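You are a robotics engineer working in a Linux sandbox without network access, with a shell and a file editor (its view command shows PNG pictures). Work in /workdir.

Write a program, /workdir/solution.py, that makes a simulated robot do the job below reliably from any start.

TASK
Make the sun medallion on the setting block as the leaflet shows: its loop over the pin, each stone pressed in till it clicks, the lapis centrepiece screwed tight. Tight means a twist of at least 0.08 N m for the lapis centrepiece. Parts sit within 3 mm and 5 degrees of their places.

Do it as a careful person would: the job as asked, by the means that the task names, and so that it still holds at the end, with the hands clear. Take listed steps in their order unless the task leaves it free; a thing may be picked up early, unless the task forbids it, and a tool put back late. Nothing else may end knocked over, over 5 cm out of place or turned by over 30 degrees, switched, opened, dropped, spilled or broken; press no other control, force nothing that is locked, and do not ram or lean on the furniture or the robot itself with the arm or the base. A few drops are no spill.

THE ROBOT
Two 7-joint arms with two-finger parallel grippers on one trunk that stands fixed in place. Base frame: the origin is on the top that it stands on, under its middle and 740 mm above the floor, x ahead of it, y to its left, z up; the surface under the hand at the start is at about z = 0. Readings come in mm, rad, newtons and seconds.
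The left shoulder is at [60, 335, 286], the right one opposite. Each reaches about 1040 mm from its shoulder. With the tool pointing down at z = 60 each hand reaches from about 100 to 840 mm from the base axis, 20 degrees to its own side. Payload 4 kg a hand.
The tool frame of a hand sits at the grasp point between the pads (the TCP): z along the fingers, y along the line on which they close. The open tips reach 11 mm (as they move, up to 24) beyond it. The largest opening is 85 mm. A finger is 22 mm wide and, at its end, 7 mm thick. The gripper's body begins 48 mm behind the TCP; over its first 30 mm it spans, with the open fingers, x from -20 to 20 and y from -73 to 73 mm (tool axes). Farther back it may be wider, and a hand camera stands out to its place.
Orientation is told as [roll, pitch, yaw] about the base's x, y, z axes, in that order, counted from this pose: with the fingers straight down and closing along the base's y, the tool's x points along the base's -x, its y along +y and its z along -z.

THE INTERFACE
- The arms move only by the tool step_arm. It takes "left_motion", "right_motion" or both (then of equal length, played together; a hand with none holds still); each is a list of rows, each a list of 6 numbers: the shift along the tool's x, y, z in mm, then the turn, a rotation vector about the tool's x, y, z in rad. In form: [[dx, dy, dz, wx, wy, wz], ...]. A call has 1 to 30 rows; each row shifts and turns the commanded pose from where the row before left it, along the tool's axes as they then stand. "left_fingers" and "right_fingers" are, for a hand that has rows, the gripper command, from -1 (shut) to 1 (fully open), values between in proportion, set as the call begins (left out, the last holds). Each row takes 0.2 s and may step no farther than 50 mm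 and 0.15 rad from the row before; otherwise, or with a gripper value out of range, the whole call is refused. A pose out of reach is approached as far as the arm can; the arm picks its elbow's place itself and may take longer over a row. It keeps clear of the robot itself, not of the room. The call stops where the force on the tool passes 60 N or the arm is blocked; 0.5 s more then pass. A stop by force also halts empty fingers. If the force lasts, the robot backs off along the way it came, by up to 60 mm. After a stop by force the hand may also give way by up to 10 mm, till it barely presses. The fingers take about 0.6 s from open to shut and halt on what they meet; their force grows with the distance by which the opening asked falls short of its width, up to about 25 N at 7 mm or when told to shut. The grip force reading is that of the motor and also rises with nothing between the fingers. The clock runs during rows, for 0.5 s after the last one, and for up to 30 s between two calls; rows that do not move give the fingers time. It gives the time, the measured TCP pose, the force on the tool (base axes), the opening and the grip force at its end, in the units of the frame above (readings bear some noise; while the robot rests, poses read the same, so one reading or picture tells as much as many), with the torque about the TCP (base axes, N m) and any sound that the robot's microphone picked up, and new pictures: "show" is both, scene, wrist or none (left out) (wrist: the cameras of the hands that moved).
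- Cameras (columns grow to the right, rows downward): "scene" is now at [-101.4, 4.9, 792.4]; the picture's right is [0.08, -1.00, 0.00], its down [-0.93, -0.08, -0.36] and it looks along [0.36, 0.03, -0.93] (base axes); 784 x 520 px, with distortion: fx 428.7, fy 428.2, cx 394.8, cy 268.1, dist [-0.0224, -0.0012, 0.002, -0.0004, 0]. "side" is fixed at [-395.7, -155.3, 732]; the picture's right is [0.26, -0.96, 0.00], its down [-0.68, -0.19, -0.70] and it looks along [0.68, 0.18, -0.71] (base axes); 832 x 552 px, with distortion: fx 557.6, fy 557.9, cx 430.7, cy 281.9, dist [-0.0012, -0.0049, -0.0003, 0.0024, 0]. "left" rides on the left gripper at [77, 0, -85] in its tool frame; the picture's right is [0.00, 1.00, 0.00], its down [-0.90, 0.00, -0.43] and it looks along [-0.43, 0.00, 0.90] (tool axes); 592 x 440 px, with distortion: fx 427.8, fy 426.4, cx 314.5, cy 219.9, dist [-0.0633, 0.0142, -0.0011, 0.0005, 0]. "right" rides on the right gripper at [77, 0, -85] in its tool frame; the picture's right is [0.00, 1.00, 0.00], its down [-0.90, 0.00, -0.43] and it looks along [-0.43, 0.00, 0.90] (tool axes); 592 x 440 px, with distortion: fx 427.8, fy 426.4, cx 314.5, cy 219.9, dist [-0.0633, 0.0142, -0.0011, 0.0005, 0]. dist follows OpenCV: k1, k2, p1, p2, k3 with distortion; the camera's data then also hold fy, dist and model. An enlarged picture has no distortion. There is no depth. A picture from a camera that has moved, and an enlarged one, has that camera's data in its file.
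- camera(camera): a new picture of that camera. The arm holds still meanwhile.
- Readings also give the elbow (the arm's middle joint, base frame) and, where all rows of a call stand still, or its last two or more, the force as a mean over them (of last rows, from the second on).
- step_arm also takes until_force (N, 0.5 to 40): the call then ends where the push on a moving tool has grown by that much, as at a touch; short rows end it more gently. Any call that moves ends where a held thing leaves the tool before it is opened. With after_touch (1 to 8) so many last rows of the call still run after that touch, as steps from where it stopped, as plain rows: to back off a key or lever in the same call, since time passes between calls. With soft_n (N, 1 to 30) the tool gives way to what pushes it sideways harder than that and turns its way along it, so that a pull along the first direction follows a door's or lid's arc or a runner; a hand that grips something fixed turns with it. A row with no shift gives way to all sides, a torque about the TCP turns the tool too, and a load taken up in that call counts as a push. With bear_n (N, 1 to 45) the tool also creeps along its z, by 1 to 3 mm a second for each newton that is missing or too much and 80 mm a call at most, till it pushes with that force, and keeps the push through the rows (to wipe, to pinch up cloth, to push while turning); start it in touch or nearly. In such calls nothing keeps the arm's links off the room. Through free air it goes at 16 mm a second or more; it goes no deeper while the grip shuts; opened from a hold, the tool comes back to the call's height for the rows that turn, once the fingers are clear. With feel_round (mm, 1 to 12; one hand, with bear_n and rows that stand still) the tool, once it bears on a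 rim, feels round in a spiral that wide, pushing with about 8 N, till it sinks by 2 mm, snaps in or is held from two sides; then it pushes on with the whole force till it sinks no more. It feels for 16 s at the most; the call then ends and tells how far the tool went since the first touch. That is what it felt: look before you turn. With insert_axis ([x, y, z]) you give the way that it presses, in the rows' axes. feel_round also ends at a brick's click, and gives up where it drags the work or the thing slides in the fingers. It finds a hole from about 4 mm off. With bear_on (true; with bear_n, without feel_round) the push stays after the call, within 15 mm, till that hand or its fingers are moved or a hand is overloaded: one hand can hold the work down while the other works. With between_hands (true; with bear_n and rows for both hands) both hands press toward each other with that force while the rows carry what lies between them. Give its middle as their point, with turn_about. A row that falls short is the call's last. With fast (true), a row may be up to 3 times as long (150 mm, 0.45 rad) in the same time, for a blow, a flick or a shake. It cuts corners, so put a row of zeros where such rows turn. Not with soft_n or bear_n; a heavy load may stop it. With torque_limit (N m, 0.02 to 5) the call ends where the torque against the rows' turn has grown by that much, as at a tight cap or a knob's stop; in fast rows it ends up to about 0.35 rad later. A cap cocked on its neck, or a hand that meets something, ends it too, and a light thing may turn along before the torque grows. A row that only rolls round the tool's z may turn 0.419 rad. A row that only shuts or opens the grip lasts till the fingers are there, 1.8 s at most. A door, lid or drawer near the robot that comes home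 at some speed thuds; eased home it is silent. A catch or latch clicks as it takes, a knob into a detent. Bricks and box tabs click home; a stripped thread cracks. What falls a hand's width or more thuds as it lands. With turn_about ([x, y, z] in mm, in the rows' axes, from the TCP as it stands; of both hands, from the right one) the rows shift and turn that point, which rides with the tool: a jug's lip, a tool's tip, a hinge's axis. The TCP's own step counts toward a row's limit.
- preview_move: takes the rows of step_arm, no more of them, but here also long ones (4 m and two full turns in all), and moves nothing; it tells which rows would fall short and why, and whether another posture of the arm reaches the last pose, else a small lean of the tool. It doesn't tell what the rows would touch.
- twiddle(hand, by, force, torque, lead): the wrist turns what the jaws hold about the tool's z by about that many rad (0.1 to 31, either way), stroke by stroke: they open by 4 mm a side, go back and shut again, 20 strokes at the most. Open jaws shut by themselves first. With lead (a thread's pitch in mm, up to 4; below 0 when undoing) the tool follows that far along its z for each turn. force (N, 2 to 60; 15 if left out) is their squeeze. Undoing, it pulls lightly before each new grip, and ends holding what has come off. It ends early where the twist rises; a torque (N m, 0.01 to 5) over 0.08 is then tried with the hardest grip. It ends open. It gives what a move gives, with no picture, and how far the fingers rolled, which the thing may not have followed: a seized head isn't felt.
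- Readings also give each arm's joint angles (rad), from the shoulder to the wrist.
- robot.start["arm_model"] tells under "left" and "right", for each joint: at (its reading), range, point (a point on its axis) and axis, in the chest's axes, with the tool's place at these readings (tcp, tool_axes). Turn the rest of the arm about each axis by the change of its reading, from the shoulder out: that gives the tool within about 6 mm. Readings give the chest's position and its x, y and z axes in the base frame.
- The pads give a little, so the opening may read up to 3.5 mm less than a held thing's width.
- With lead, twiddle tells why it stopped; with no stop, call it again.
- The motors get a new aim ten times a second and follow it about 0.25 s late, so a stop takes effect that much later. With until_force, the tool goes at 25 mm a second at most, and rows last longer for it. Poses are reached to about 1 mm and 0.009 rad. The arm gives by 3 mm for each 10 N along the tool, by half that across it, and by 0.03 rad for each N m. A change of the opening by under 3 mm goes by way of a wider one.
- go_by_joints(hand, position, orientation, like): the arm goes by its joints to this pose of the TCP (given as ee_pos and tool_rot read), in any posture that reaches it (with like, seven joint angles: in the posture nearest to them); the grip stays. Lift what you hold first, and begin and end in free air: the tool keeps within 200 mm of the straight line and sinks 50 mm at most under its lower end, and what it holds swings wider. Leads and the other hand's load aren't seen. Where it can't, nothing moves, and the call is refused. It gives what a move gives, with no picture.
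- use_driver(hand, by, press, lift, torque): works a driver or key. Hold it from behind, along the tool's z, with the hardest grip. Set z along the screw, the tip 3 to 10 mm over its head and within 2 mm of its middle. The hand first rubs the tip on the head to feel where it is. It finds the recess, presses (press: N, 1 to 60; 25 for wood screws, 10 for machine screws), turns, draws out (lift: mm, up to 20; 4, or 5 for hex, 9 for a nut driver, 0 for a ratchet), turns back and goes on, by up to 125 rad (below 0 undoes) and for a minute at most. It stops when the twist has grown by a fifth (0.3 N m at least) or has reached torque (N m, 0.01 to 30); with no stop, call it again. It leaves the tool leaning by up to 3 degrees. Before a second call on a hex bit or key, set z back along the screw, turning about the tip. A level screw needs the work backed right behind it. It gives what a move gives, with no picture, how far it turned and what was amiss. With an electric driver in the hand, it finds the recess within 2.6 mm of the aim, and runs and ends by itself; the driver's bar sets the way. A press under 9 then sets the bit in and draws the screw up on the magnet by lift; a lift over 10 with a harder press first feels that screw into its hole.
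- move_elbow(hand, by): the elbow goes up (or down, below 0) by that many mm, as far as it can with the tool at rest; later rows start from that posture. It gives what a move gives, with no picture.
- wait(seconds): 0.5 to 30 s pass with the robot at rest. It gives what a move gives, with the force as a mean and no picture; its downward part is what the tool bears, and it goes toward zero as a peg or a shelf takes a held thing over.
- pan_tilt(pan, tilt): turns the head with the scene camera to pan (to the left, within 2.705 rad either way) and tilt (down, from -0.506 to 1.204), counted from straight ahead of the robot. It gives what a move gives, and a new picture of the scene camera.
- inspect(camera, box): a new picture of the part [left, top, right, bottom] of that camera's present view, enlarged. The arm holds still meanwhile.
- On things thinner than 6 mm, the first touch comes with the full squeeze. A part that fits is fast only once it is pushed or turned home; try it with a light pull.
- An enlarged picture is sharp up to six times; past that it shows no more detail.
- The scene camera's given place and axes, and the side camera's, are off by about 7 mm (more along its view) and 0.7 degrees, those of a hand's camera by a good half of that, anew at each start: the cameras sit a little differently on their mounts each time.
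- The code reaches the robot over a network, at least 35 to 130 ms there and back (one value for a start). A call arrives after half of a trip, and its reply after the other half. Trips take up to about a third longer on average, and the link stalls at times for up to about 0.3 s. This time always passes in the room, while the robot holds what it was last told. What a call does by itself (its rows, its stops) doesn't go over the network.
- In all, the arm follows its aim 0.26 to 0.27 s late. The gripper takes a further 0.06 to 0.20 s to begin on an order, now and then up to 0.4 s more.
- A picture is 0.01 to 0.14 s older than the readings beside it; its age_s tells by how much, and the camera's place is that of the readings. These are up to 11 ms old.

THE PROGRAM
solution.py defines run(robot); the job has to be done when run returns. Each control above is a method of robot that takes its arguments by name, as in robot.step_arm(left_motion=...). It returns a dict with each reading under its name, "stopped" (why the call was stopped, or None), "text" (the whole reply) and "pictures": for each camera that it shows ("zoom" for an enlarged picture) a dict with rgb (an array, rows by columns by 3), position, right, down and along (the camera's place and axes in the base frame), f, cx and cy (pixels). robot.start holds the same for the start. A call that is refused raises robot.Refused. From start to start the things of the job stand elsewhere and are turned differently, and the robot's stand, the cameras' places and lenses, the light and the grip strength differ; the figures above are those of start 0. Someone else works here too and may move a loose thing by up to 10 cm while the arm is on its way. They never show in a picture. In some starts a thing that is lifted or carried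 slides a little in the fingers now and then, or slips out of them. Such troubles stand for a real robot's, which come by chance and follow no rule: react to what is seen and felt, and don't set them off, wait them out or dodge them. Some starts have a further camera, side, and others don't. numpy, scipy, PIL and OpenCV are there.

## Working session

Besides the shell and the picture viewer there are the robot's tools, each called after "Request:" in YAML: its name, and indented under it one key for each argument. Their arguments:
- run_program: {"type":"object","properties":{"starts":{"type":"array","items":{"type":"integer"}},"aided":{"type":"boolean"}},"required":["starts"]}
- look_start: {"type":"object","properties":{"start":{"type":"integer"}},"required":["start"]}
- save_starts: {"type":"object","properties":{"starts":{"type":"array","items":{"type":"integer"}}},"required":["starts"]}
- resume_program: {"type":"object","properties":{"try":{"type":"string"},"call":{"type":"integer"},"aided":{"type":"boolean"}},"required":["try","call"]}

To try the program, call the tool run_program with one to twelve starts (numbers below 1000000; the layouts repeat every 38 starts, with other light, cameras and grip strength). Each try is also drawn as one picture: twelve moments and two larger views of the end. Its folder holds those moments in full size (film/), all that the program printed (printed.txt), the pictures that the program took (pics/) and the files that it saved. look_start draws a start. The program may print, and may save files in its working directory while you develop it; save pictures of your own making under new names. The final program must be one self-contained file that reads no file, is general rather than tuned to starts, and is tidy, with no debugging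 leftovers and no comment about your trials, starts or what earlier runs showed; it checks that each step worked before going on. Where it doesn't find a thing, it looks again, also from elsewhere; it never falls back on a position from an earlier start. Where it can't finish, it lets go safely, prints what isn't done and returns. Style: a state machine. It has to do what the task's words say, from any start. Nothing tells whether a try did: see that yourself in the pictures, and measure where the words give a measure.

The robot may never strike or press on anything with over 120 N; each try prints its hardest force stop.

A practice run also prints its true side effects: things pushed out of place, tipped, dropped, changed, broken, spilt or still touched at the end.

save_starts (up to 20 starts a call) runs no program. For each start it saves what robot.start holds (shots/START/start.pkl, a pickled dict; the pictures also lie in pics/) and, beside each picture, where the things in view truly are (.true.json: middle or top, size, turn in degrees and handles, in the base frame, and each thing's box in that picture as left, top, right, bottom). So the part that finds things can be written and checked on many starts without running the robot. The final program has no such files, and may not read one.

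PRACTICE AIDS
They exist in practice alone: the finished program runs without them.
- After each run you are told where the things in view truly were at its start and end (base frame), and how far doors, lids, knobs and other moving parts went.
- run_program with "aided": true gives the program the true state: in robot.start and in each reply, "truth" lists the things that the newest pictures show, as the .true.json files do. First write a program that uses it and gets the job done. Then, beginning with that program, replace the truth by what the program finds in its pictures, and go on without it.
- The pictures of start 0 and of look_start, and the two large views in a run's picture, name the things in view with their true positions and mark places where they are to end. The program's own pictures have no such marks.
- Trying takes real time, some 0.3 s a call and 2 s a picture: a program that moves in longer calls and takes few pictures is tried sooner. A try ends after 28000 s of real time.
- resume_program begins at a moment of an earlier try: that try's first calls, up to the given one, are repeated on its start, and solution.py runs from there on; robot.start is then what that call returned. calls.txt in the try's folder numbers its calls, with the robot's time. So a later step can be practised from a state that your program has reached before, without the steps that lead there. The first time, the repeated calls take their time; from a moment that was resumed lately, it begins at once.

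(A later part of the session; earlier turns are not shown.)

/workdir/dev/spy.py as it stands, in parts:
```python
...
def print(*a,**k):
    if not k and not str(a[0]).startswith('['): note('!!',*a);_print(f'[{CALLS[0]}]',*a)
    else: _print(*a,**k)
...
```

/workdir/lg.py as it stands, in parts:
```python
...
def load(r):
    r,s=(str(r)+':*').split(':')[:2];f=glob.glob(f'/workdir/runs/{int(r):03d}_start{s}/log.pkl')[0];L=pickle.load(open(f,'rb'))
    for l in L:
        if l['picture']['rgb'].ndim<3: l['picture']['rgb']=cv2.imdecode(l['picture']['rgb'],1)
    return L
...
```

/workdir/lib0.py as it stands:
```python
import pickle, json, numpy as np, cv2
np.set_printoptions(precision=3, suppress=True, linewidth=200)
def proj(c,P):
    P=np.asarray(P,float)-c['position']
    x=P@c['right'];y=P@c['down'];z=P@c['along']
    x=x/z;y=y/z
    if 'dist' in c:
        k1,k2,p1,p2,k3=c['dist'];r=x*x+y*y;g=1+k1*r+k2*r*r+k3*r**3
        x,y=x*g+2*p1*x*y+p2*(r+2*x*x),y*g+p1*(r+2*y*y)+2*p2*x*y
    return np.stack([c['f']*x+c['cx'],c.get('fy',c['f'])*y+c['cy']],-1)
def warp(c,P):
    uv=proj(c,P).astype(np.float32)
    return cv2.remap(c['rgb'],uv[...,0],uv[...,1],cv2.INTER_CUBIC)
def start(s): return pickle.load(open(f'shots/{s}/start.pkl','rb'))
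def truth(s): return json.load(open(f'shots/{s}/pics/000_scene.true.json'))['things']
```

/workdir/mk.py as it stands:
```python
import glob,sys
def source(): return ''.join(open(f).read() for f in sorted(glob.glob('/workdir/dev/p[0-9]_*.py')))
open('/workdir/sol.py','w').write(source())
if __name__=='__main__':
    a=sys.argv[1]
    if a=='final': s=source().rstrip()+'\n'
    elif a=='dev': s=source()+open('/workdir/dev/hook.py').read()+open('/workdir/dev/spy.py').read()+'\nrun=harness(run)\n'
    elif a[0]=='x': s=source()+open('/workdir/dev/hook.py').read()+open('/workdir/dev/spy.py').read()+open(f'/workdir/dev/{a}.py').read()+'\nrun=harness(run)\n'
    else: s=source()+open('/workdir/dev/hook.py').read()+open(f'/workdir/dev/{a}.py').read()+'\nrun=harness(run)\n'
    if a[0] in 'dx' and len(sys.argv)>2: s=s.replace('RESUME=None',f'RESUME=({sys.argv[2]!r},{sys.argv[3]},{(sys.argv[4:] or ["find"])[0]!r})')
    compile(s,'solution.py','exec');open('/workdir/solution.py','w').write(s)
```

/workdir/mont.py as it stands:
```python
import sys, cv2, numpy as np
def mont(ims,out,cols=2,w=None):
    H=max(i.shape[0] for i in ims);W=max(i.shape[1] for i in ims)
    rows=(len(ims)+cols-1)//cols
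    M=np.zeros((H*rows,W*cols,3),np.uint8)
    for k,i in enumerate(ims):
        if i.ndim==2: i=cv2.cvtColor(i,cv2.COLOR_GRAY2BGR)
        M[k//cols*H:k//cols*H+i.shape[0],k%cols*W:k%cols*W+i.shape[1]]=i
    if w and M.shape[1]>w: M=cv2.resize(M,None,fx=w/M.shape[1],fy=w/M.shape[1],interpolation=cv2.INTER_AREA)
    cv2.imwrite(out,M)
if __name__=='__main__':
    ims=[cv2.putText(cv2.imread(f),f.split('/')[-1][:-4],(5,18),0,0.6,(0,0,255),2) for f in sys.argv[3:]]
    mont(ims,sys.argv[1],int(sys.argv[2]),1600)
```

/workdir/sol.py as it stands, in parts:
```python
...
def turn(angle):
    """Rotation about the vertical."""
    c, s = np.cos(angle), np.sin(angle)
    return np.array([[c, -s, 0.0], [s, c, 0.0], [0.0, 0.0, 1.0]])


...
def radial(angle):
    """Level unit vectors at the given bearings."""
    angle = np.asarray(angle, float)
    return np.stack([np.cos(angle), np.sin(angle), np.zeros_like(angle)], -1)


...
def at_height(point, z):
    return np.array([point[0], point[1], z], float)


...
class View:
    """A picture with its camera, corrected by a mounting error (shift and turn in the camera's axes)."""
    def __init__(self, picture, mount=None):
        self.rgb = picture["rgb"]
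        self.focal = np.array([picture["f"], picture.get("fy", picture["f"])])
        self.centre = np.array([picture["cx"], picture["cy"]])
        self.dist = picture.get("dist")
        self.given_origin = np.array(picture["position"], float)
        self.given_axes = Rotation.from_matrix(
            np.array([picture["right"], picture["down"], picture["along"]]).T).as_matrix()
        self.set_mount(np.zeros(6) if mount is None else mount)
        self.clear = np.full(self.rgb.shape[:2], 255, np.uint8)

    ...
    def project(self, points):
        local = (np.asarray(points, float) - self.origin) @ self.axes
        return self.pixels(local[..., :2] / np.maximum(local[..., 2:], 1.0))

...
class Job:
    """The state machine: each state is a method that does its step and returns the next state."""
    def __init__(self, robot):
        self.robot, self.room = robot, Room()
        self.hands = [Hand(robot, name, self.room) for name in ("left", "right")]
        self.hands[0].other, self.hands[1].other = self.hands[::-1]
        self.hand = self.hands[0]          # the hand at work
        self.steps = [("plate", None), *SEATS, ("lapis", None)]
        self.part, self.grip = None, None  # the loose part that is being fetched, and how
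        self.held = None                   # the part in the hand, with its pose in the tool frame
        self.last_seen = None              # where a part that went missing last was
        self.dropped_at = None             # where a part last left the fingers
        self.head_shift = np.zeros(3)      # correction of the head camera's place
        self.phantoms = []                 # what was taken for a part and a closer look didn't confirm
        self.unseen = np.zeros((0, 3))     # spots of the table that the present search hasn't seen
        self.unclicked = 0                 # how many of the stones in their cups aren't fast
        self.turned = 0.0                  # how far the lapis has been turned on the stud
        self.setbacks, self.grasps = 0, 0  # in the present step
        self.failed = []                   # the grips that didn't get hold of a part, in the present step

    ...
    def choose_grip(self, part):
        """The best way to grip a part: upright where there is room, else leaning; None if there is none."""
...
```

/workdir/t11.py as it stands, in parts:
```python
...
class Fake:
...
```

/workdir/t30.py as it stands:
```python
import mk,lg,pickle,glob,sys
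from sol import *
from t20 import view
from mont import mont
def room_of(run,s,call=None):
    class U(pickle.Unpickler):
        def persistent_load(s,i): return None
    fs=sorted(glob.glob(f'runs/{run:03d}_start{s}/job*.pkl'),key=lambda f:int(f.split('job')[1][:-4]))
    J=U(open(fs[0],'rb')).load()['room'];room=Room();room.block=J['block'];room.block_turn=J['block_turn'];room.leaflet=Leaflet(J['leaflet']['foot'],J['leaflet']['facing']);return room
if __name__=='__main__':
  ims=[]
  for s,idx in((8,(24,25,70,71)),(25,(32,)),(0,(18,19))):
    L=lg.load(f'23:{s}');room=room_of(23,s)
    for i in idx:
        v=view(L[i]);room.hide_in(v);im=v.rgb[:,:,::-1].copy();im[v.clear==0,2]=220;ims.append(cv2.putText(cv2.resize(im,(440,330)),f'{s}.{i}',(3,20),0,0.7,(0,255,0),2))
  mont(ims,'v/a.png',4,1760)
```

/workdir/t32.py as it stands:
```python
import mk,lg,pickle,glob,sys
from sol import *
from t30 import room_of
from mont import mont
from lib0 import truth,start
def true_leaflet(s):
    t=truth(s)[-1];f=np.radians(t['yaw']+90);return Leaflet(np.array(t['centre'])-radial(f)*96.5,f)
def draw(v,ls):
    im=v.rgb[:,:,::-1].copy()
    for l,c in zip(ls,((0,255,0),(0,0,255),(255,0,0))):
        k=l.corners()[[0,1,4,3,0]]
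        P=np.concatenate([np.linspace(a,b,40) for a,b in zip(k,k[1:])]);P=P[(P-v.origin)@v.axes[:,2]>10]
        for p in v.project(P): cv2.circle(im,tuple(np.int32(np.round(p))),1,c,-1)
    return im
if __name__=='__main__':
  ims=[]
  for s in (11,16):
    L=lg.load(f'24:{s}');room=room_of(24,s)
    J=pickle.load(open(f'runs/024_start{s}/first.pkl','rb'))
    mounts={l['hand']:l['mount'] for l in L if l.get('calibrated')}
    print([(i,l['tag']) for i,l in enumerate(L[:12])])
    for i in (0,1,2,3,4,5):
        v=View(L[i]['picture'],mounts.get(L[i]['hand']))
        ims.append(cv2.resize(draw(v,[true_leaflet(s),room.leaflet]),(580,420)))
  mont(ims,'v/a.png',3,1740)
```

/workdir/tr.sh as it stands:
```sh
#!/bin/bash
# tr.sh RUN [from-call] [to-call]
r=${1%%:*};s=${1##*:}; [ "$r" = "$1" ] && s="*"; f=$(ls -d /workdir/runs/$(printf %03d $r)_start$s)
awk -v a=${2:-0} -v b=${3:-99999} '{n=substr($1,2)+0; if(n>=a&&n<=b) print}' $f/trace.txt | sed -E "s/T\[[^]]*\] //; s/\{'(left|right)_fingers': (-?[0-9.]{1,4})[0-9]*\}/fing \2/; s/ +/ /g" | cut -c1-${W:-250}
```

```bash
cd /workdir && W=200 ./tr.sh 24:14 257 270 | grep -v "pic \|find_gems" | cut -c1-170 | head -32; echo; W=200 ./tr.sh 24:0 296 318 | grep -v "pic \|find_gems" | cut -c1-170 | head -48
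```

```text
[257] go_by l t508.1 p[612.1, 518.7, 136.8] r[0.002, -0.449, -0.003] F[-0.2, -0.6, -0.6] g39.5/0.1 q7 -2.562 
[258] == look_from_head ('lapis', None)
[259] go_by l t513.2 p[185.8, 298.0, 440.3] r[0.0, -0.005, -1.501] F[-0.4, 0.1, -0.5] g39.5/0.0 q7 -2.005 
[264] == approach ('lapis', None)
[264] > choose_grip right [-53.27 258.56 26.42] [ 0. -8.59 120. ] gap 39.0
[265] go_by l t519.4 p[141.0, 228.3, 439.9] r[-0.003, 0.004, -2.15] F[-0.5, -0.1, -0.5] g39.5/0.1 q7 -1.958 
[266] go_by r t522.8 p[86.9, 49.3, 329.8] r[-0.002, 0.003, 1.875] F[-0.5, -0.6, 0.0] g38.4/0.1 q7 -2.772 
[267] go_by r t525.2 p[-47.5, 247.8, 104.8] r[0.0, -0.15, 2.095] F[0.3, -0.4, -0.1] g38.4/0.1 q7 -2.742 
[268] == find ('lapis', None)
[268] == peer_at ('lapis', None)
[269] go_by r t527.2 p[-49.6, 252.5, 158.4] r[0.002, 0.0, 2.092] F[0.6, -0.6, 0.4] g38.4/0.1 q7 -2.791 
[270] == look_from_head ('lapis', None)
[270] !! Setback: the right arm can't be folded away
[270] == recover ('lapis', None)
[270] == press_home ('lapis', None)
[270] == find ('lapis', None)
[270] == look_from_head ('lapis', None)
[270] !! Setback: the right arm can't be folded away
[270] == recover ('lapis', None)
[270] == press_home ('lapis', None)
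[270] == find ('lapis', None)
[270] == look_from_head ('lapis', None)
[270] !! Setback: the right arm can't be folded away
[270] == recover ('lapis', None)
[270] == press_home ('lapis', None)
[270] == find ('lapis', None)
[270] == look_from_head ('lapis', None)
[270] !! Setback: the right arm can't be folded away
[270] == recover ('lapis', None)
[270] == press_home ('lapis', None)
[270] == find ('lapis', None)
[270] == look_from_head ('lapis', None)

[296] == find ('howlite', -67.5)
[296] == peer_at ('howlite', -67.5)
[297] go_by l t506.2 p[-277.8, 356.8, 149.2] r[-0.004, 0.45, 1.572] F[-0.2, 0.8, -0.4] g26.8/0.0 q7 -2.229 
[298] == approach ('howlite', -67.5)
[298] > choose_grip left [-158.17 346.25 28.9 ] [ 0. 11.46 150. ] gap 26.0
[299] go_by l t508.9 p[-172.1, 353.8, 107.2] r[0.002, 0.202, 2.616] F[-0.2, 0.4, 0.4] g26.8/0.1 q7 -2.749 
[300] == find ('howlite', -67.5)
[300] == peer_at ('howlite', -67.5)
[301] go_by l t510.9 p[-182.1, 392.6, 149.2] r[-0.002, 0.45, 2.093] F[0.3, -0.1, 0.0] g26.8/0.0 q7 -2.693 
[302] == approach ('howlite', -67.5)
[302] > choose_grip right [-99.87 372.45 28.9 ] [ 0. 11.46 -60. ] gap 26.0
[303] go_by l t521.1 p[140.9, 228.6, 440.2] r[-0.003, 0.0, -2.146] F[0.3, -0.6, -0.3] g26.8/0.1 q7 -1.951 
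[304] go_by l t526.4 p[-156.9, 227.2, 439.8] r[0.002, -0.002, 2.381] F[-0.5, -0.1, 0.1] g26.8/0.0 q7 -1.92 
[305] go_by_joints REFUSED it found no way there; nothing moved
[306] go_by r t529.0 p[262.8, 47.6, 483.0] r[0.026, 0.096, -1.836] F[0.6, 0.1, 0.7] g21.4/0.0 q7 0.223 
[307] go_by_joints REFUSED it found no way there; nothing moved
[307] !! Setback: the right arm can't go there: it found no way there; nothing moved
[307] == recover ('howlite', -67.5)
[307] == press_home ('howlite', -67.5)
[307] == find ('howlite', -67.5)
[307] == approach ('howlite', -67.5)
[307] > choose_grip left [-275.94 261.05 29.38] [ 0. 0. 135.] gap 27.0
[308] go_by r t531.7 p[185.7, -297.9, 439.7] r[0.0, 0.0, -2.558] F[-0.1, -0.3, 0.1] g21.4/0.0 q7 0.223 
[309] go_by l t535.7 p[-276.3, 261.1, 109.4] r[0.002, 0.0, 2.356] F[-0.3, 0.2, 0.0] g26.8/0.0 q7 -2.178 
[310] == find ('howlite', -67.5)
[310] == peer_at ('howlite', -67.5)
[311] go_by l t537.2 p[-263.6, 253.7, 158.7] r[0.003, 0.0, 2.62] F[-1.5, 0.4, -0.4] g26.8/0.0 q7 -2.381 
[312] == approach ('howlite', -67.5)
[312] > choose_grip right [-99.87 372.45 28.9 ] [ 0. 11.46 -60. ] gap 26.0
[313] go_by l t542.8 p[113.2, 211.5, 440.3] r[-0.002, 0.002, -2.402] F[0.9, -0.2, -1.0] g26.8/0.0 q7 -1.944 
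[314] go_by l t544.0 p[141.0, 228.5, 440.2] r[-0.004, -0.002, -2.154] F[-0.7, 0.9, 0.6] g26.8/0.0 q7 -1.976 
[315] go_by l t546.7 p[69.1, 200.4, 439.8] r[-0.002, 0.003, -2.775] F[-0.1, 0.3, 0.3] g26.8/0.0 q7 -1.911 
[316] go_by r t552.7 p[-88.1, 339.3, 355.6] r[0.014, 0.211, -1.011] F[0.2, 0.4, 0.3] g21.4/0.0 q7 0.34 
[317] go_by r t555.5 p[-91.7, 358.1, 106.6] r[0.0, 0.201, -1.044] F[0.2, -0.2, 0.4] g21.4/0.0 q7 0.344 
[318] == find ('howlite', -67.5)
[318] == peer_at ('howlite', -67.5)
[318] == approach ('howlite', -67.5)
[318] > choose_grip left [-61.11 420.97 27.8 ] [ 0. -28.65 -52.5 ] gap 24.0
[318] !! Setback: the right arm can't be folded away
[318] == recover ('howlite', -67.5)
[318] == press_home ('howlite', -67.5)
[318] == find ('howlite', -67.5)
[318] == approach ('howlite', -67.5)
[318] > choose_grip left [ -5.44 445.44 27.8 ] [ 0. -28.65 -37.5 ] gap 24.0
[318] !! Setback: the right arm can't be folded away
[318] == recover ('howlite', -67.5)
[318] == press_home ('howlite', -67.5)
[318] == find ('howlite', -67.5)
```

```bash
cd /workdir && W=200 ./tr.sh 24:0 84 140 | grep -v "pic \|step_\|fit_\|misfit\|foot_h\|press_" | cut -c1-200 | head -90
```

```text
[84] == find ('howlite', 67.5)
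[84] == approach ('howlite', 67.5)
[84] > choose_grip left [344.71 90.53 29.38] [ 0. 0. -135.] gap 27.0
[86] go_by l t169.8 p[344.7, 91.0, 109.6] r[0.0, -0.004, -2.353] F[-0.4, 0.7, 0.6] g26.8/0.0 q7 -1.464 
[87] > find_gems ((howlite [344.75 88.98 0. ]))
[87] > choose_grip left [344.75 88.98 29.38] [ 0. 0. -135.] gap 27.0
[87] == grasp ('howlite', 67.5)
[89] > pose_gem ([345.04 89.56 7.5 ] [0. 0. 1.] 0.688 howlite)
[92] == carry_gem ('howlite', 67.5)
[93] go_by l t183.3 p[318.9, 36.2, 109.1] r[0.002, 0.002, -1.318] F[-1.4, 1.3, 0.5] g16.1/24.1 q7 -2.637 
[99] == find ('howlite', -67.5)
[99] == approach ('howlite', -67.5)
[99] > choose_grip None
[99] !! Setback: there is no room to grip the howlite
[99] == recover ('howlite', -67.5)
[99] == find ('howlite', -67.5)
[99] == look_from_head ('howlite', -67.5)
[100] go_by l t196.1 p[185.9, 298.0, 439.9] r[0.004, 0.0, -1.501] F[-0.5, 0.4, 0.6] g21.3/0.1 q7 -2.012 
[102] > find_gems ((amethyst [244.67 -74.69 0. ]) (turquoise [217.36 -45.91 0. ]) (None [279.43 -56.03 0. ]) (None [750.38 49.55 0. ]) (None [284.65 100.41 0. ]))
[103] > find_gems ((amethyst [245.1 -73.12 0. ]) (amethyst [141.81 -66.92 0. ]) (lapis [109.8 171.01 0. ]) (turquoise [217.75 -46.04 0. ]) (howlite [-217.66 212.04 0. ]) (howlite [-187.21 456.71 0. ])
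[104] > find_gems ((amethyst [244.7 -75.68 0. ]) (turquoise [217.48 -46.02 0. ]) (None [280.66 -57.01 0. ]) (None [753.06 51.92 0. ]))
[105] > find_gems ((amethyst [245.16 -75.75 0. ]) (amethyst [141.81 -66.92 0. ]) (turquoise [ 156.67 -274.73 0. ]) (turquoise [217.75 -46.04 0. ]) (None [ 263.78 -425.28 0. ]))
[105] == approach ('howlite', -67.5)
[105] > choose_grip left [-118.83 495.02 28.9 ] [ -0. -11.46 -52.5 ] gap 26.0
[106] go_by l t207.5 p[-128.0, 507.4, 107.3] r[-0.002, -0.199, -0.916] F[0.5, 0.0, 0.0] g21.3/0.1 q7 0.15 
[107] > find_gems ((None [-120.41 468.77 0. ]))
[107] > choose_grip left [-123.33 472.57 28.9 ] [ -0. -11.46 -52.5 ] gap 26.0
[107] > choose_grip left [-123.33 472.57 28.9 ] [ -0. -11.46 -52.5 ] gap 26.0
[108] go_by l t208.8 p[-133.4, 485.1, 107.1] r[0.0, -0.197, -0.916] F[0.7, -0.6, 1.5] g21.3/0.0 q7 0.209 
[109] > find_gems ((howlite [-103.58 500.61 0. ]) (howlite [-89.71 517.97 0. ]) (howlite [-54.44 549.48 0. ]) (None [-124.27 449.75 0. ]))
[109] == find ('howlite', -67.5)
[109] == peer_at ('howlite', -67.5)
[110] go_by l t210.4 p[-128.1, 481.3, 158.8] r[0.0, 0.004, -1.047] F[0.2, -0.1, 0.3] g21.3/0.0 q7 0.391 
[111] > find_gems ((howlite [-265.24 408.6 0. ]) (howlite [-59.6 476.19 0. ]) (howlite [-173.96 483.69 0. ]) (howlite [-41.48 496.98 0. ]) (howlite [-100.73 517.34 0. ]) (howlite [-68.77 514.28 0. ]) 
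[111] == approach ('howlite', -67.5)
[111] > choose_grip left [-73.37 474.38 27.79] [ 0. -20.05 7.5 ] gap 24.0
[112] go_by l t213.8 p[-100.6, 470.6, 102.5] r[-0.002, -0.351, 0.131] F[-1.0, -0.4, -0.2] g21.3/0.1 q7 -0.363 
[113] > find_gems ((howlite [-81.98 599.81 0. ]) (None [ 15.42 367.56 0. ]) (None [-28.47 588.82 0. ]))
[113] == find ('howlite', -67.5)
[113] == peer_at ('howlite', -67.5)
[114] go_by l t215.8 p[-131.0, 517.7, 136.2] r[0.002, -0.452, -0.529] F[0.3, 0.0, -0.9] g21.3/0.1 q7 -0.091 
[115] > find_gems ()
[115] == approach ('howlite', -67.5)
[115] > choose_grip left [-173.96 483.69 29.38] [ 0. 0. -60.] gap 27.0
[116] go_by l t218.6 p[-174.4, 483.6, 109.2] r[0.002, -0.004, -1.044] F[0.8, -0.3, 0.7] g21.3/0.2 q7 0.452 
[117] > find_gems ((howlite [-284.5 433.44 0. ]) (howlite [-210.23 497.09 0. ]) (howlite [-100.13 507.61 0. ]) (howlite [-149.4 524.43 0. ]) (howlite [-122.7 521.39 0. ]) (None [-138.55 434.98 0. ]) (
[117] == find ('howlite', -67.5)
[117] == peer_at ('howlite', -67.5)
[118] go_by l t220.2 p[-181.2, 496.1, 158.9] r[0.0, 0.0, -1.049] F[0.9, 0.5, -0.4] g21.3/0.1 q7 0.461 
[119] > find_gems ((howlite [-303.67 418.35 0. ]) (howlite [-100.25 487.3 0. ]) (howlite [-214.97 494.83 0. ]) (howlite [-81.65 508.55 0. ]) (howlite [-140.75 528.99 0. ]) (howlite [-109.52 525.46 0. 
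[119] == approach ('howlite', -67.5)
[119] > choose_grip left [-110.82 485.91 27.7 ] [ -0. -11.46 7.5 ] gap 24.0
[120] go_by l t224.1 p[-126.7, 483.9, 106.3] r[0.0, -0.199, 0.131] F[0.2, -0.5, -0.5] g21.3/0.1 q7 -0.483 
[121] > find_gems ((howlite [-160.79 465.07 0. ]) (howlite [-136.18 461.98 0. ]) (None [-122.1 581.76 0. ]))
[121] == find ('howlite', -67.5)
[121] == peer_at ('howlite', -67.5)
[122] go_by l t225.8 p[-112.9, 494.8, 158.9] r[0.0, 0.002, -0.524] F[0.2, -0.1, 0.1] g21.3/0.1 q7 -0.243 
[123] > find_gems ((howlite [-70.47 466. 0. ]) (howlite [-184.29 474.28 0. ]) (howlite [-110.91 507.67 0. ]) (howlite [-79.23 503.85 0. ]) (howlite [-61.15 642.11 0. ]) (None [-137.42 337.44 0. ]) (No
[123] == approach ('howlite', -67.5)
[123] > choose_grip left [-76.31 471.84 27.92] [ 0. -20.05 -45. ] gap 26.0
[124] go_by l t227.9 p[-95.3, 491.2, 102.7] r[0.0, -0.349, -0.784] F[-1.0, -0.4, 0.3] g21.3/0.0 q7 0.012 
[125] > find_gems ((howlite [-98.72 537.86 0. ]))
[125] == find ('howlite', -67.5)
[125] == peer_at ('howlite', -67.5)
[126] go_by l t229.7 p[-111.6, 537.2, 136.4] r[0.004, -0.452, -1.051] F[0.4, 0.0, -0.6] g21.3/0.1 q7 0.103 
[127] > find_gems ()
[127] == approach ('howlite', -67.5)
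[127] > choose_grip left [-214.97 494.83 29.38] [ 0. 0. -60.] gap 27.0
[128] go_by l t232.3 p[-215.3, 494.7, 109.4] r[0.0, 0.002, -1.049] F[-0.1, -0.1, 0.5] g21.3/0.1 q7 0.555 
[129] > find_gems ((howlite [-131.95 516.11 0. ]) (howlite [-181.48 533.11 0. ]) (howlite [-154.71 530.31 0. ]) (None [-138.84 373.11 0. ]) (None [-279.27 500.93 0. ]))
[129] == find ('howlite', -67.5)
[129] == peer_at ('howlite', -67.5)
[130] go_by l t233.7 p[-222.7, 507.5, 158.7] r[-0.002, 0.002, -1.049] F[-0.3, -0.8, 0.7] g21.3/0.0 q7 0.524 
[131] > find_gems ((howlite [-366.25 390.06 0. ]) (howlite [-374.3 427.88 0. ]) (howlite [-335.44 427.6 0. ]) (howlite [-113.75 517.07 0. ]) (howlite [-172.7 537.75 0. ]) (howlite [-140.85 534.26 0. ]
[131] == approach ('howlite', -67.5)
[131] > choose_grip left [-116.66 520.86 28.9 ] [ -0. -11.46 -52.5 ] gap 26.0
[132] go_by l t236.2 p[-126.4, 533.2, 107.4] r[0.002, -0.199, -0.92] F[0.1, 0.6, -0.1] g21.3/0.1 q7 0.117 
[133] > find_gems ((howlite [-83.37 557.83 0. ]) (howlite [-104.59 570.5 0. ]) (None [-118.89 488.55 0. ]))
[133] == find ('howlite', -67.5)
[133] == peer_at ('howlite', -67.5)
[134] go_by l t237.8 p[-120.9, 529.7, 158.7] r[0.0, 0.003, -1.044] F[-0.2, -1.7, -0.3] g21.3/0.1 q7 0.234 
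[135] > find_gems ((howlite [-259.59 444.5 0. ]) (howlite [ 78.92 509.7 0. ]) (howlite [-36.35 533.51 0. ]) (howlite [-95.3 554.05 0. ]) (howlite [-63.83 550.46 0. ]) (None [-81.96 445.84 0. ]) (None 
[135] == approach ('howlite', -67.5)
[135] > choose_grip left [ 93.64 515.8 27.8 ] [ 0. -28.65 -157.5 ] gap 24.0
[136] go_by l t242.9 p[129.0, 530.2, 97.9] r[0.002, -0.498, -2.747] F[0.1, 0.2, 0.4] g21.3/0.2 q7 0.323 
[137] > find_gems ()
[137] == find ('howlite', -67.5)
[137] == peer_at ('howlite', -67.5)
[138] go_by l t244.3 p[150.1, 550.8, 136.4] r[-0.004, -0.45, -2.62] F[0.6, -0.2, 0.1] g21.3/0.0 q7 0.312 
[139] > find_gems ((None [ 26.03 365.03 0. ]) (None [-86.64 539.8 0. ]))
```

```bash
cd /workdir && cat > t33.py <<'EOF'
import mk,lg,pickle,glob,sys
from sol import *
from t30 import room_of
from t32 import true_leaflet
from mont import mont
ims=[]
for r,s in ((24,0),(24,14),(24,25),(24,5),(24,8),(24,12),(23,17),(21,34),(21,3)):
    L=lg.load(f'{r}:{s}');i=[k for k,l in enumerate(L) if l['tag']!='head'][0]-1
    v=View(L[i]['picture']);l=true_leaflet(s);im=v.rgb[:,:,::-1].copy()
    for b in range(-700,301,100):
        for a in range(-800,801,100):
            p=l.foot+b*l.back+a*l.side
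            cv2.circle(im,tuple(np.int32(v.project(p))),3 if a and b else 4,(0,0,255) if a and b else (0,255,0),-1)
    ims.append(cv2.putText(im,f'{s}',(5,30),0,1,(0,255,255),2))
mont(ims,'v/a.png',3,1900)
EOF
python3 t33.py
```

```text
(no output)
```

View /workdir/v/a.png

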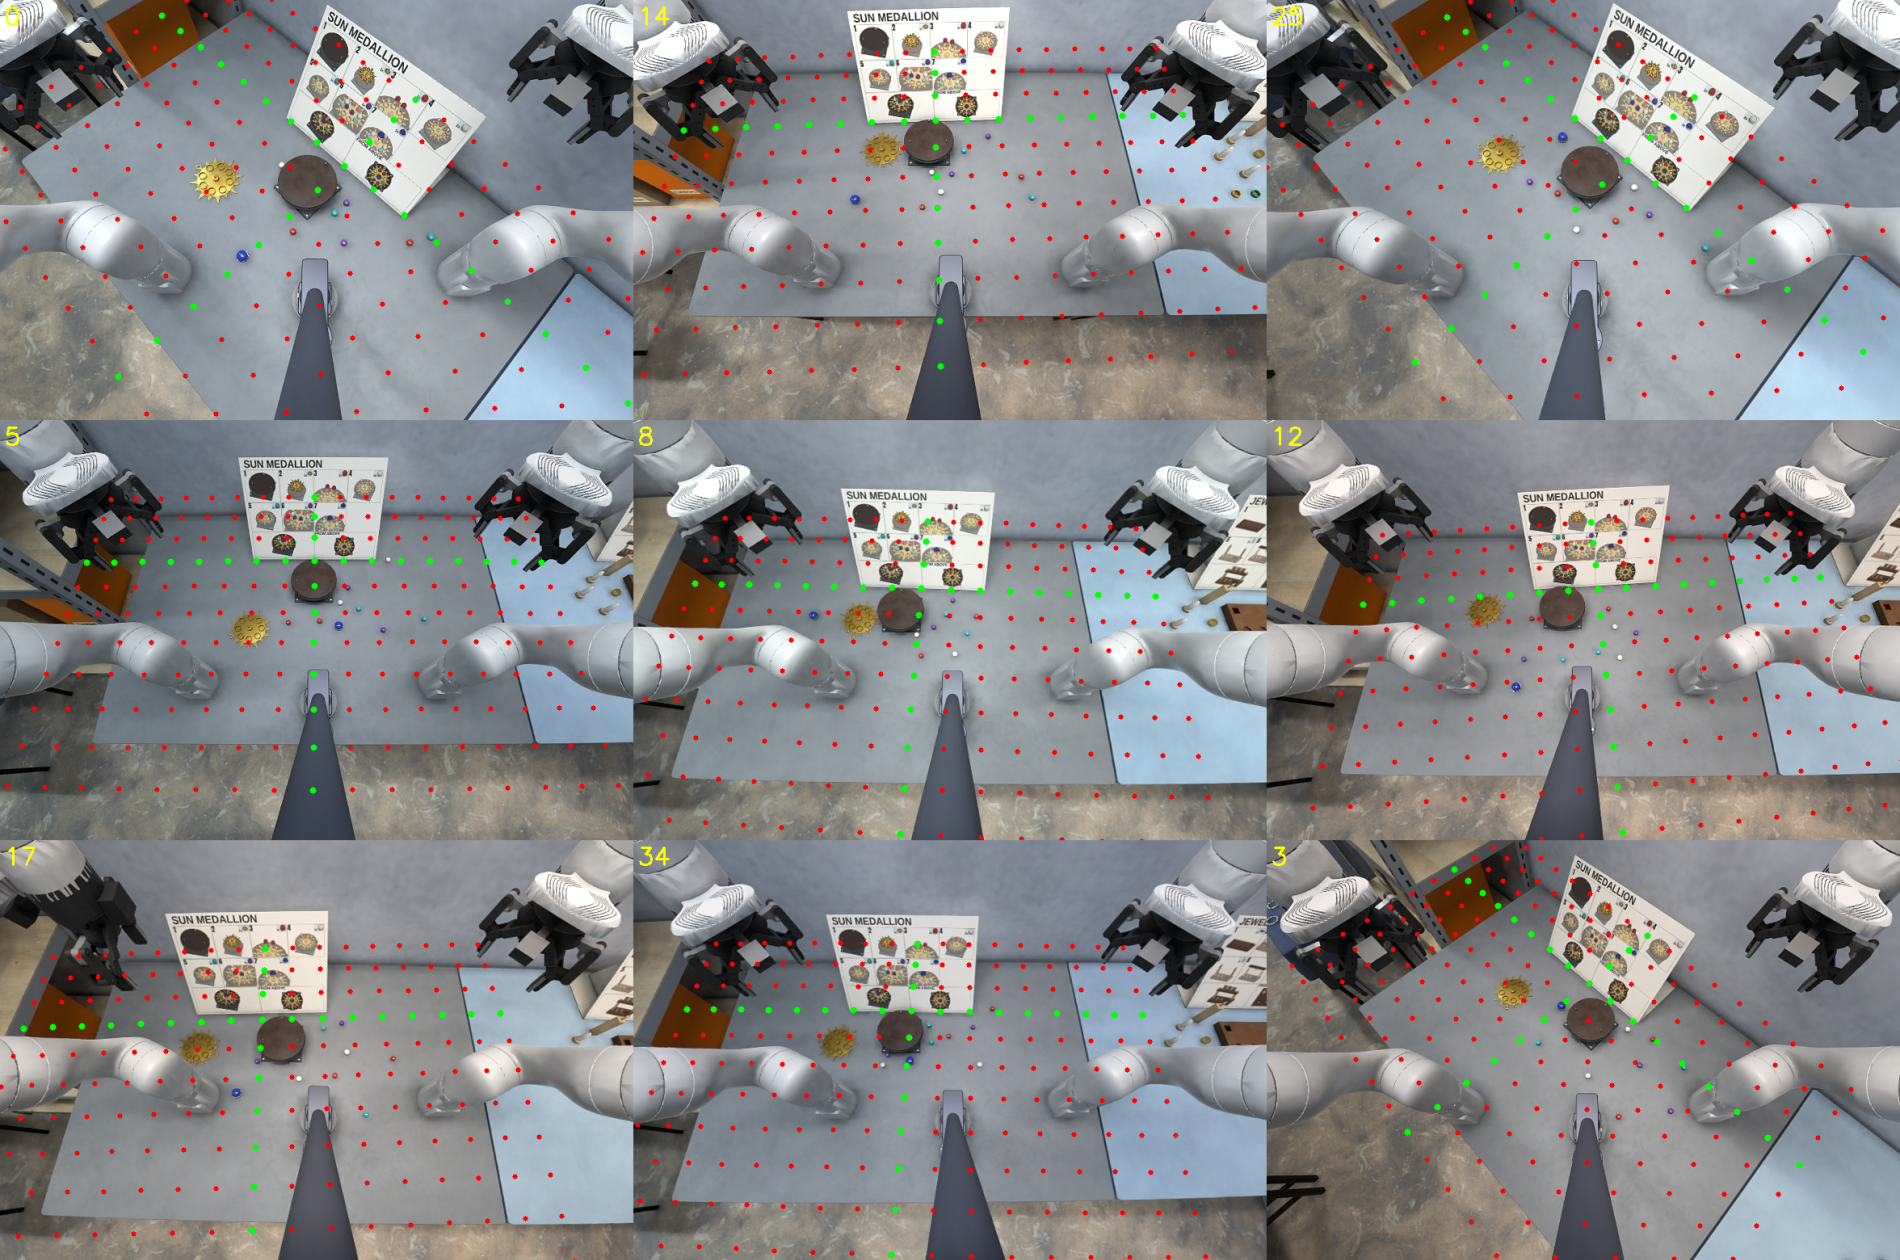

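```bash
cd /workdir && cat > t33.py <<'EOF'
import mk,lg,pickle,glob,sys
from sol import *
from t30 import room_of
from t32 import true_leaflet
from mont import mont
class U(pickle.Unpickler):
    def persistent_load(s,i): return None
ims=[]
for r,s in ((24,0),(24,14),(24,25),(24,5),(24,8),(24,12),(23,17),(21,34),(21,3),(24,11),(24,16),(24,15)):
    L=lg.load(f'{r}:{s}');i=[k for k,l in enumerate(L) if l['tag']!='head'][0]-1
    f=sorted(glob.glob(f'runs/{r:03d}_start{s}/job*.pkl'),key=lambda f:int(f.split('job')[1][:-4]))[0];J=U(open(f,'rb')).load()
    p=L[i]['picture'];v=View(dict(p,position=np.array(p['position'])+J['head_shift']));room=room_of(r,s)
    a,b=np.meshgrid(np.arange(800,-801,-2.5),np.arange(450,-651,-2.5))
    P=at_height(room.block,0)+b[...,None]*radial(room.block_turn)+a[...,None]*radial(room.block_turn+np.pi/2)
    uv=v.project(P).astype(np.float32);im=cv2.remap(v.rgb,uv[...,0],uv[...,1],cv2.INTER_LINEAR)[:,:,::-1].copy()
    for y in (600,-600): im[::4,int((800-y)/2.5)]=(0,0,255)
    for x in (300,-500): im[int((450-x)/2.5),::4]=(0,0,255)
    l=true_leaflet(s);print(s,np.round((l.foot-room.block)@turn(room.block_turn)),round(np.degrees(l.facing-room.block_turn),1),np.round(-room.block@turn(room.block_turn)))
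    ims.append(cv2.putText(im,f'{s}',(5,30),0,1,(0,255,255),2))
mont(ims,'v/a.png',3,1925)
EOF
python3 t33.py
```

```text
0 [108. -15. -46.] 1.0 [-185. -216.  -46.]
14 [ 97. -14. -46.] 1.8 [-436.  -64.  -46.]
25 [107. -34. -46.] 1.2 [-234. -216.  -46.]
5 [104.  -1. -46.] 0.0 [-385.  -15.  -46.]
8 [ 97. -60. -46.] -1.8 [-285. -166.  -46.]
12 [  97. -108.  -46.] 4.1 [-285.  -65.  -46.]
17 [102.  74. -46.] 2.2 [-235. -116.  -46.]
34 [ 88. -26. -46.] -1.2 [-286. -164.  -46.]
3 [107. 109. -46.] -1.2 [-235. -214.  -46.]
11 [110.  63. -46.] -1.3 [-435.  -63.  -46.]
16 [ 81. -72. -46.] -0.2 [-335. -164.  -46.]
15 [109. -14. -46.] -0.8 [-385.   84.  -46.]
```

View /workdir/v/a.png

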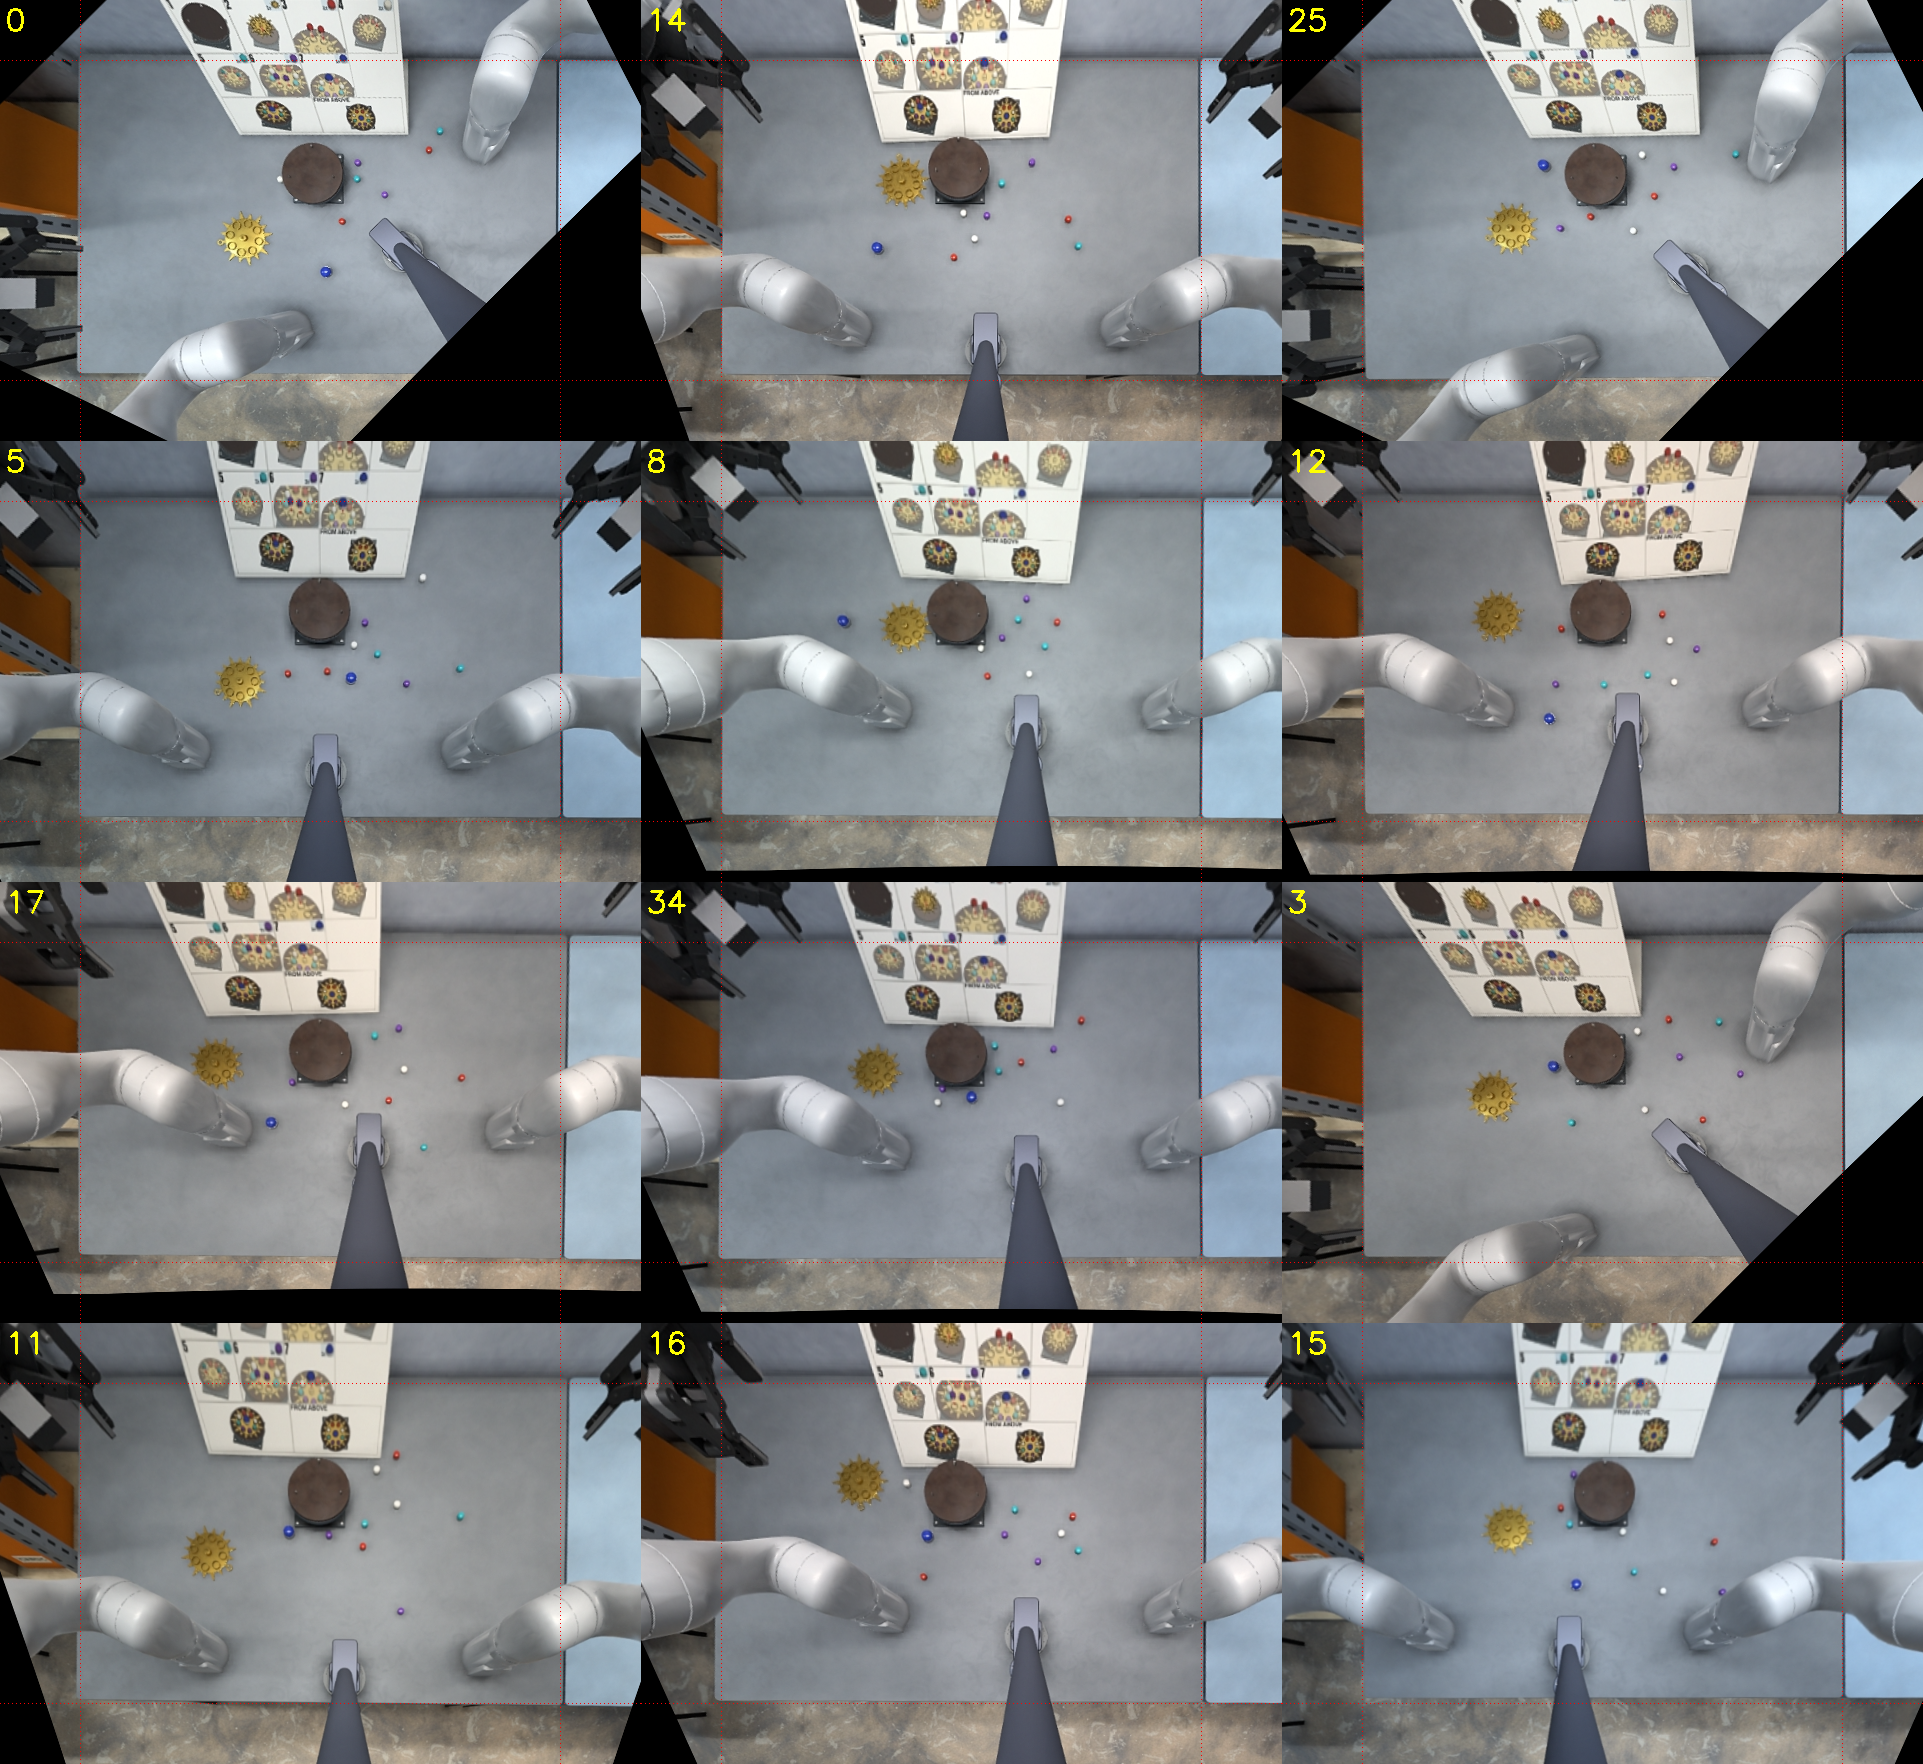

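```bash
cd /workdir && cat t11.py | head -40; cat > t34.py <<'EOF'
import mk,pickle,sys,glob
import sol
from sol import *
from t11 import Fake
np.set_printoptions(precision=2,suppress=True,linewidth=200)
def _rich(o,memo):
    if isinstance(o,dict) and '__class' in o:
        if id(o) not in memo:
            x=memo[id(o)]=object.__new__(getattr(sol,o['__class']));x.__dict__.update({k:_rich(v,memo) for k,v in o.items() if k!='__class'})
        return memo[id(o)]
    if isinstance(o,list): return [_rich(v,memo) for v in o]
    return o
def job_at(run,s,call):
    d=f'/workdir/runs/{run:03d}_start{s}';robot=Fake(pickle.load(open(d+'/first.pkl','rb')))
    class U(pickle.Unpickler):
        def persistent_load(s,i): return robot
    job=_rich(U(open(f'{d}/job{call}.pkl','rb')).load(),{});new=Job(robot)
    for o,n in [(job,new),(job.room,new.room)]+list(zip(job.hands,new.hands)):
        for k,v in n.__dict__.items(): o.__dict__.setdefault(k,v)
    return job
if __name__=='__main__':
    job=job_at(24,0,84)
    for p in job.room.loose: print(p.kind,p.place,p.doubt,p.sightings)
    job.steps.pop(0)
    p=[p for p in job.room.loose if p.kind=='howlite' and p.place[0]<0]
    for p in p:
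        print(job.choose_grip(p))
EOF
python3 t34.py; grep -n "howlite" runs/024_start0/trace.txt | head -12 | cut -c1-260
```

```text
import mk,time
from sol import *
from lib0 import start,truth
np.set_printoptions(precision=1,suppress=True,linewidth=200)
class Fake:
    class Refused(Exception): pass
    def __init__(s,d): s.start=d;s.st=dict(d);s.log=[]
    def go_by_joints(s,hand,position,orientation,like):
        s.log.append((hand,np.array(s.st[hand+'_joint angles']),np.array(like)))
        s.st=dict(s.st);s.st[hand+'_ee_pos']=position;s.st[hand+'_tool_rot']=orientation;s.st[hand+'_joint angles']=like;return s.st
def setup(s):
    d=start(s);T=truth(s);r=Fake(d);room=Room()
    tl=T[-1];f=np.radians(tl['yaw']+90);room.leaflet=Leaflet(np.array(tl['centre'])-radial(f)*96.5,f)
    v=View(d['pictures']['scene']);B=find_block(v,np.array([300,0.]),420)
    G=find_gems(v,np.array([200,0.]),560,1.5);off=[]
    for t in T[1:-1]:
        off+=[p[:2]-t['centre'][:2] for k,p in G if t['name'].startswith(k) and level_distance(p,t['centre'])<45]
    room.block=at_height(B[:2]-np.median(off,0),45);room.block_turn=f
    room.loose=[(t['name'].split()[0],at_height(t['centre'],0)) for t in T[1:-1]]
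    room.plate=(at_height(T[0]['centre'],0),np.radians(T[0]['yaw']+90))
    L,R=Hand(r,'left',room),Hand(r,'right',room);L.other,R.other=R,L
    return r,room,L,R
if __name__=='__main__':
  for s in range(40):
    r,room,L,R=setup(s);t0=time.time()
    c0=[h.room_for(h.joints,others=h.other.balls())[0] for h in(L,R)]
    out=''
    for h in(R,L):
        n=len(r.log)
        try: h.park()
        except Trouble as e: out+=str(e)
        W=np.concatenate([h.between(a,b) for _,a,b in r.log[n:]]);tcp,_,P,_=h.arm.forward(W)
        out+=f" {h.name} legs {len(r.log)-n} zmin {tcp[:,2].min()-tcp[0,2]:.0f} |y| tcp {abs(tcp[0,1]):.0f}>{abs(tcp[:,1]).max():.0f} elb {abs(P[0,3,1]):.0f}>{abs(P[:,3,1]).max():.0f}"
    P=np.array([p for k,p in room.loose])
    dl=[(room.leaflet.foot-p)@room.leaflet.back for p in P if abs((p-room.leaflet.foot)@room.leaflet.side)<230]
    print(s,np.array(c0),out,f"| blk {room.block[:2]} leaf {(room.leaflet.foot-room.block)@room.leaflet.back:.0f} gem-blk {level_distance(P,room.block).min():.0f} gem-leaf {min(dl):.0f} gg {np.sort(level_distance(P[:,None],P),1)[:,1].min():.0f} pl-blk {level_distance(room.plate[0],room.block):.0f} {time.time()-t0:.1f}s")
amethyst [240.6  -78.87   0.  ] 4.0 7
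amethyst [137.24 -68.06   0.  ] 4.0 3
lapis [100.91 171.83   0.  ] 4.0 4
turquoise [ 154.06 -278.41    0.  ] 4.0 2
turquoise [214.15 -46.26   0.  ] 4.0 6
howlite [344.71  90.53   0.  ] 4.0 7
howlite [  61.26 -286.95    0.  ] 4.0 1
9:[3]      > find_gems ((carnelian [ 139.19 -213.21    0.  ]) (carnelian [166.09  63.5    0.  ]) (amethyst [241.62 -66.64   0.  ]) (amethyst [138.03 -57.82   0.  ]) (lapis [106.25 180.38   0.  ]) (turquoise [ 153.04 -265.75    0.  ]) (turquoise [214.58 -36.52 
26:[15]      > find_gems ((carnelian [164.51  54.9    0.  ]) (amethyst [241.52 -76.     0.  ]) (amethyst [137.54 -67.85   0.  ]) (lapis [100.22 174.86   0.  ]) (turquoise [213.54 -46.29   0.  ]) (howlite [348.17  94.27   0.  ]) (None [419.11   3.18   0.  ]))
28:[15]      > find_gems ((carnelian [164.86  54.58   0.  ]) (amethyst [241.46 -76.83   0.  ]) (turquoise [213.81 -46.76   0.  ]) (howlite [347.15  89.56   0.  ]) (None [57.08 -1.97  0.  ]) (None [414.06   5.42   0.  ]) (None [205.59  23.41   0.  ]) (None [279
29:[15]      > find_gems ((amethyst [241.84 -76.48   0.  ]) (turquoise [213.89 -46.58   0.  ]) (howlite [349.65  92.64   0.  ]))
46:[28]      > find_gems ((amethyst [242.23 -75.84   0.  ]) (turquoise [214.41 -46.16   0.  ]) (howlite [348.7   90.71   0.  ]) (None [208.41  23.01   0.  ]))
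48:[28]      > find_gems ((carnelian [164.72  54.73   0.  ]) (amethyst [241.44 -76.31   0.  ]) (lapis [ 99.48 172.78   0.  ]) (howlite [344.71  90.53   0.  ]))
120:[67]      > find_gems ((carnelian [ 139.76 -225.4     0.  ]) (turquoise [ 154.06 -278.41    0.  ]) (howlite [  61.26 -286.95    0.  ]) (None [ 107.94 -330.2     0.  ]))
143:[80] == press_home ('howlite', 67.5)
149:[84] == find ('howlite', 67.5)
150:[84] == approach ('howlite', 67.5)
155:[87]      > find_gems ((howlite [344.75  88.98   0.  ]))
157:[87] == grasp ('howlite', 67.5)
```

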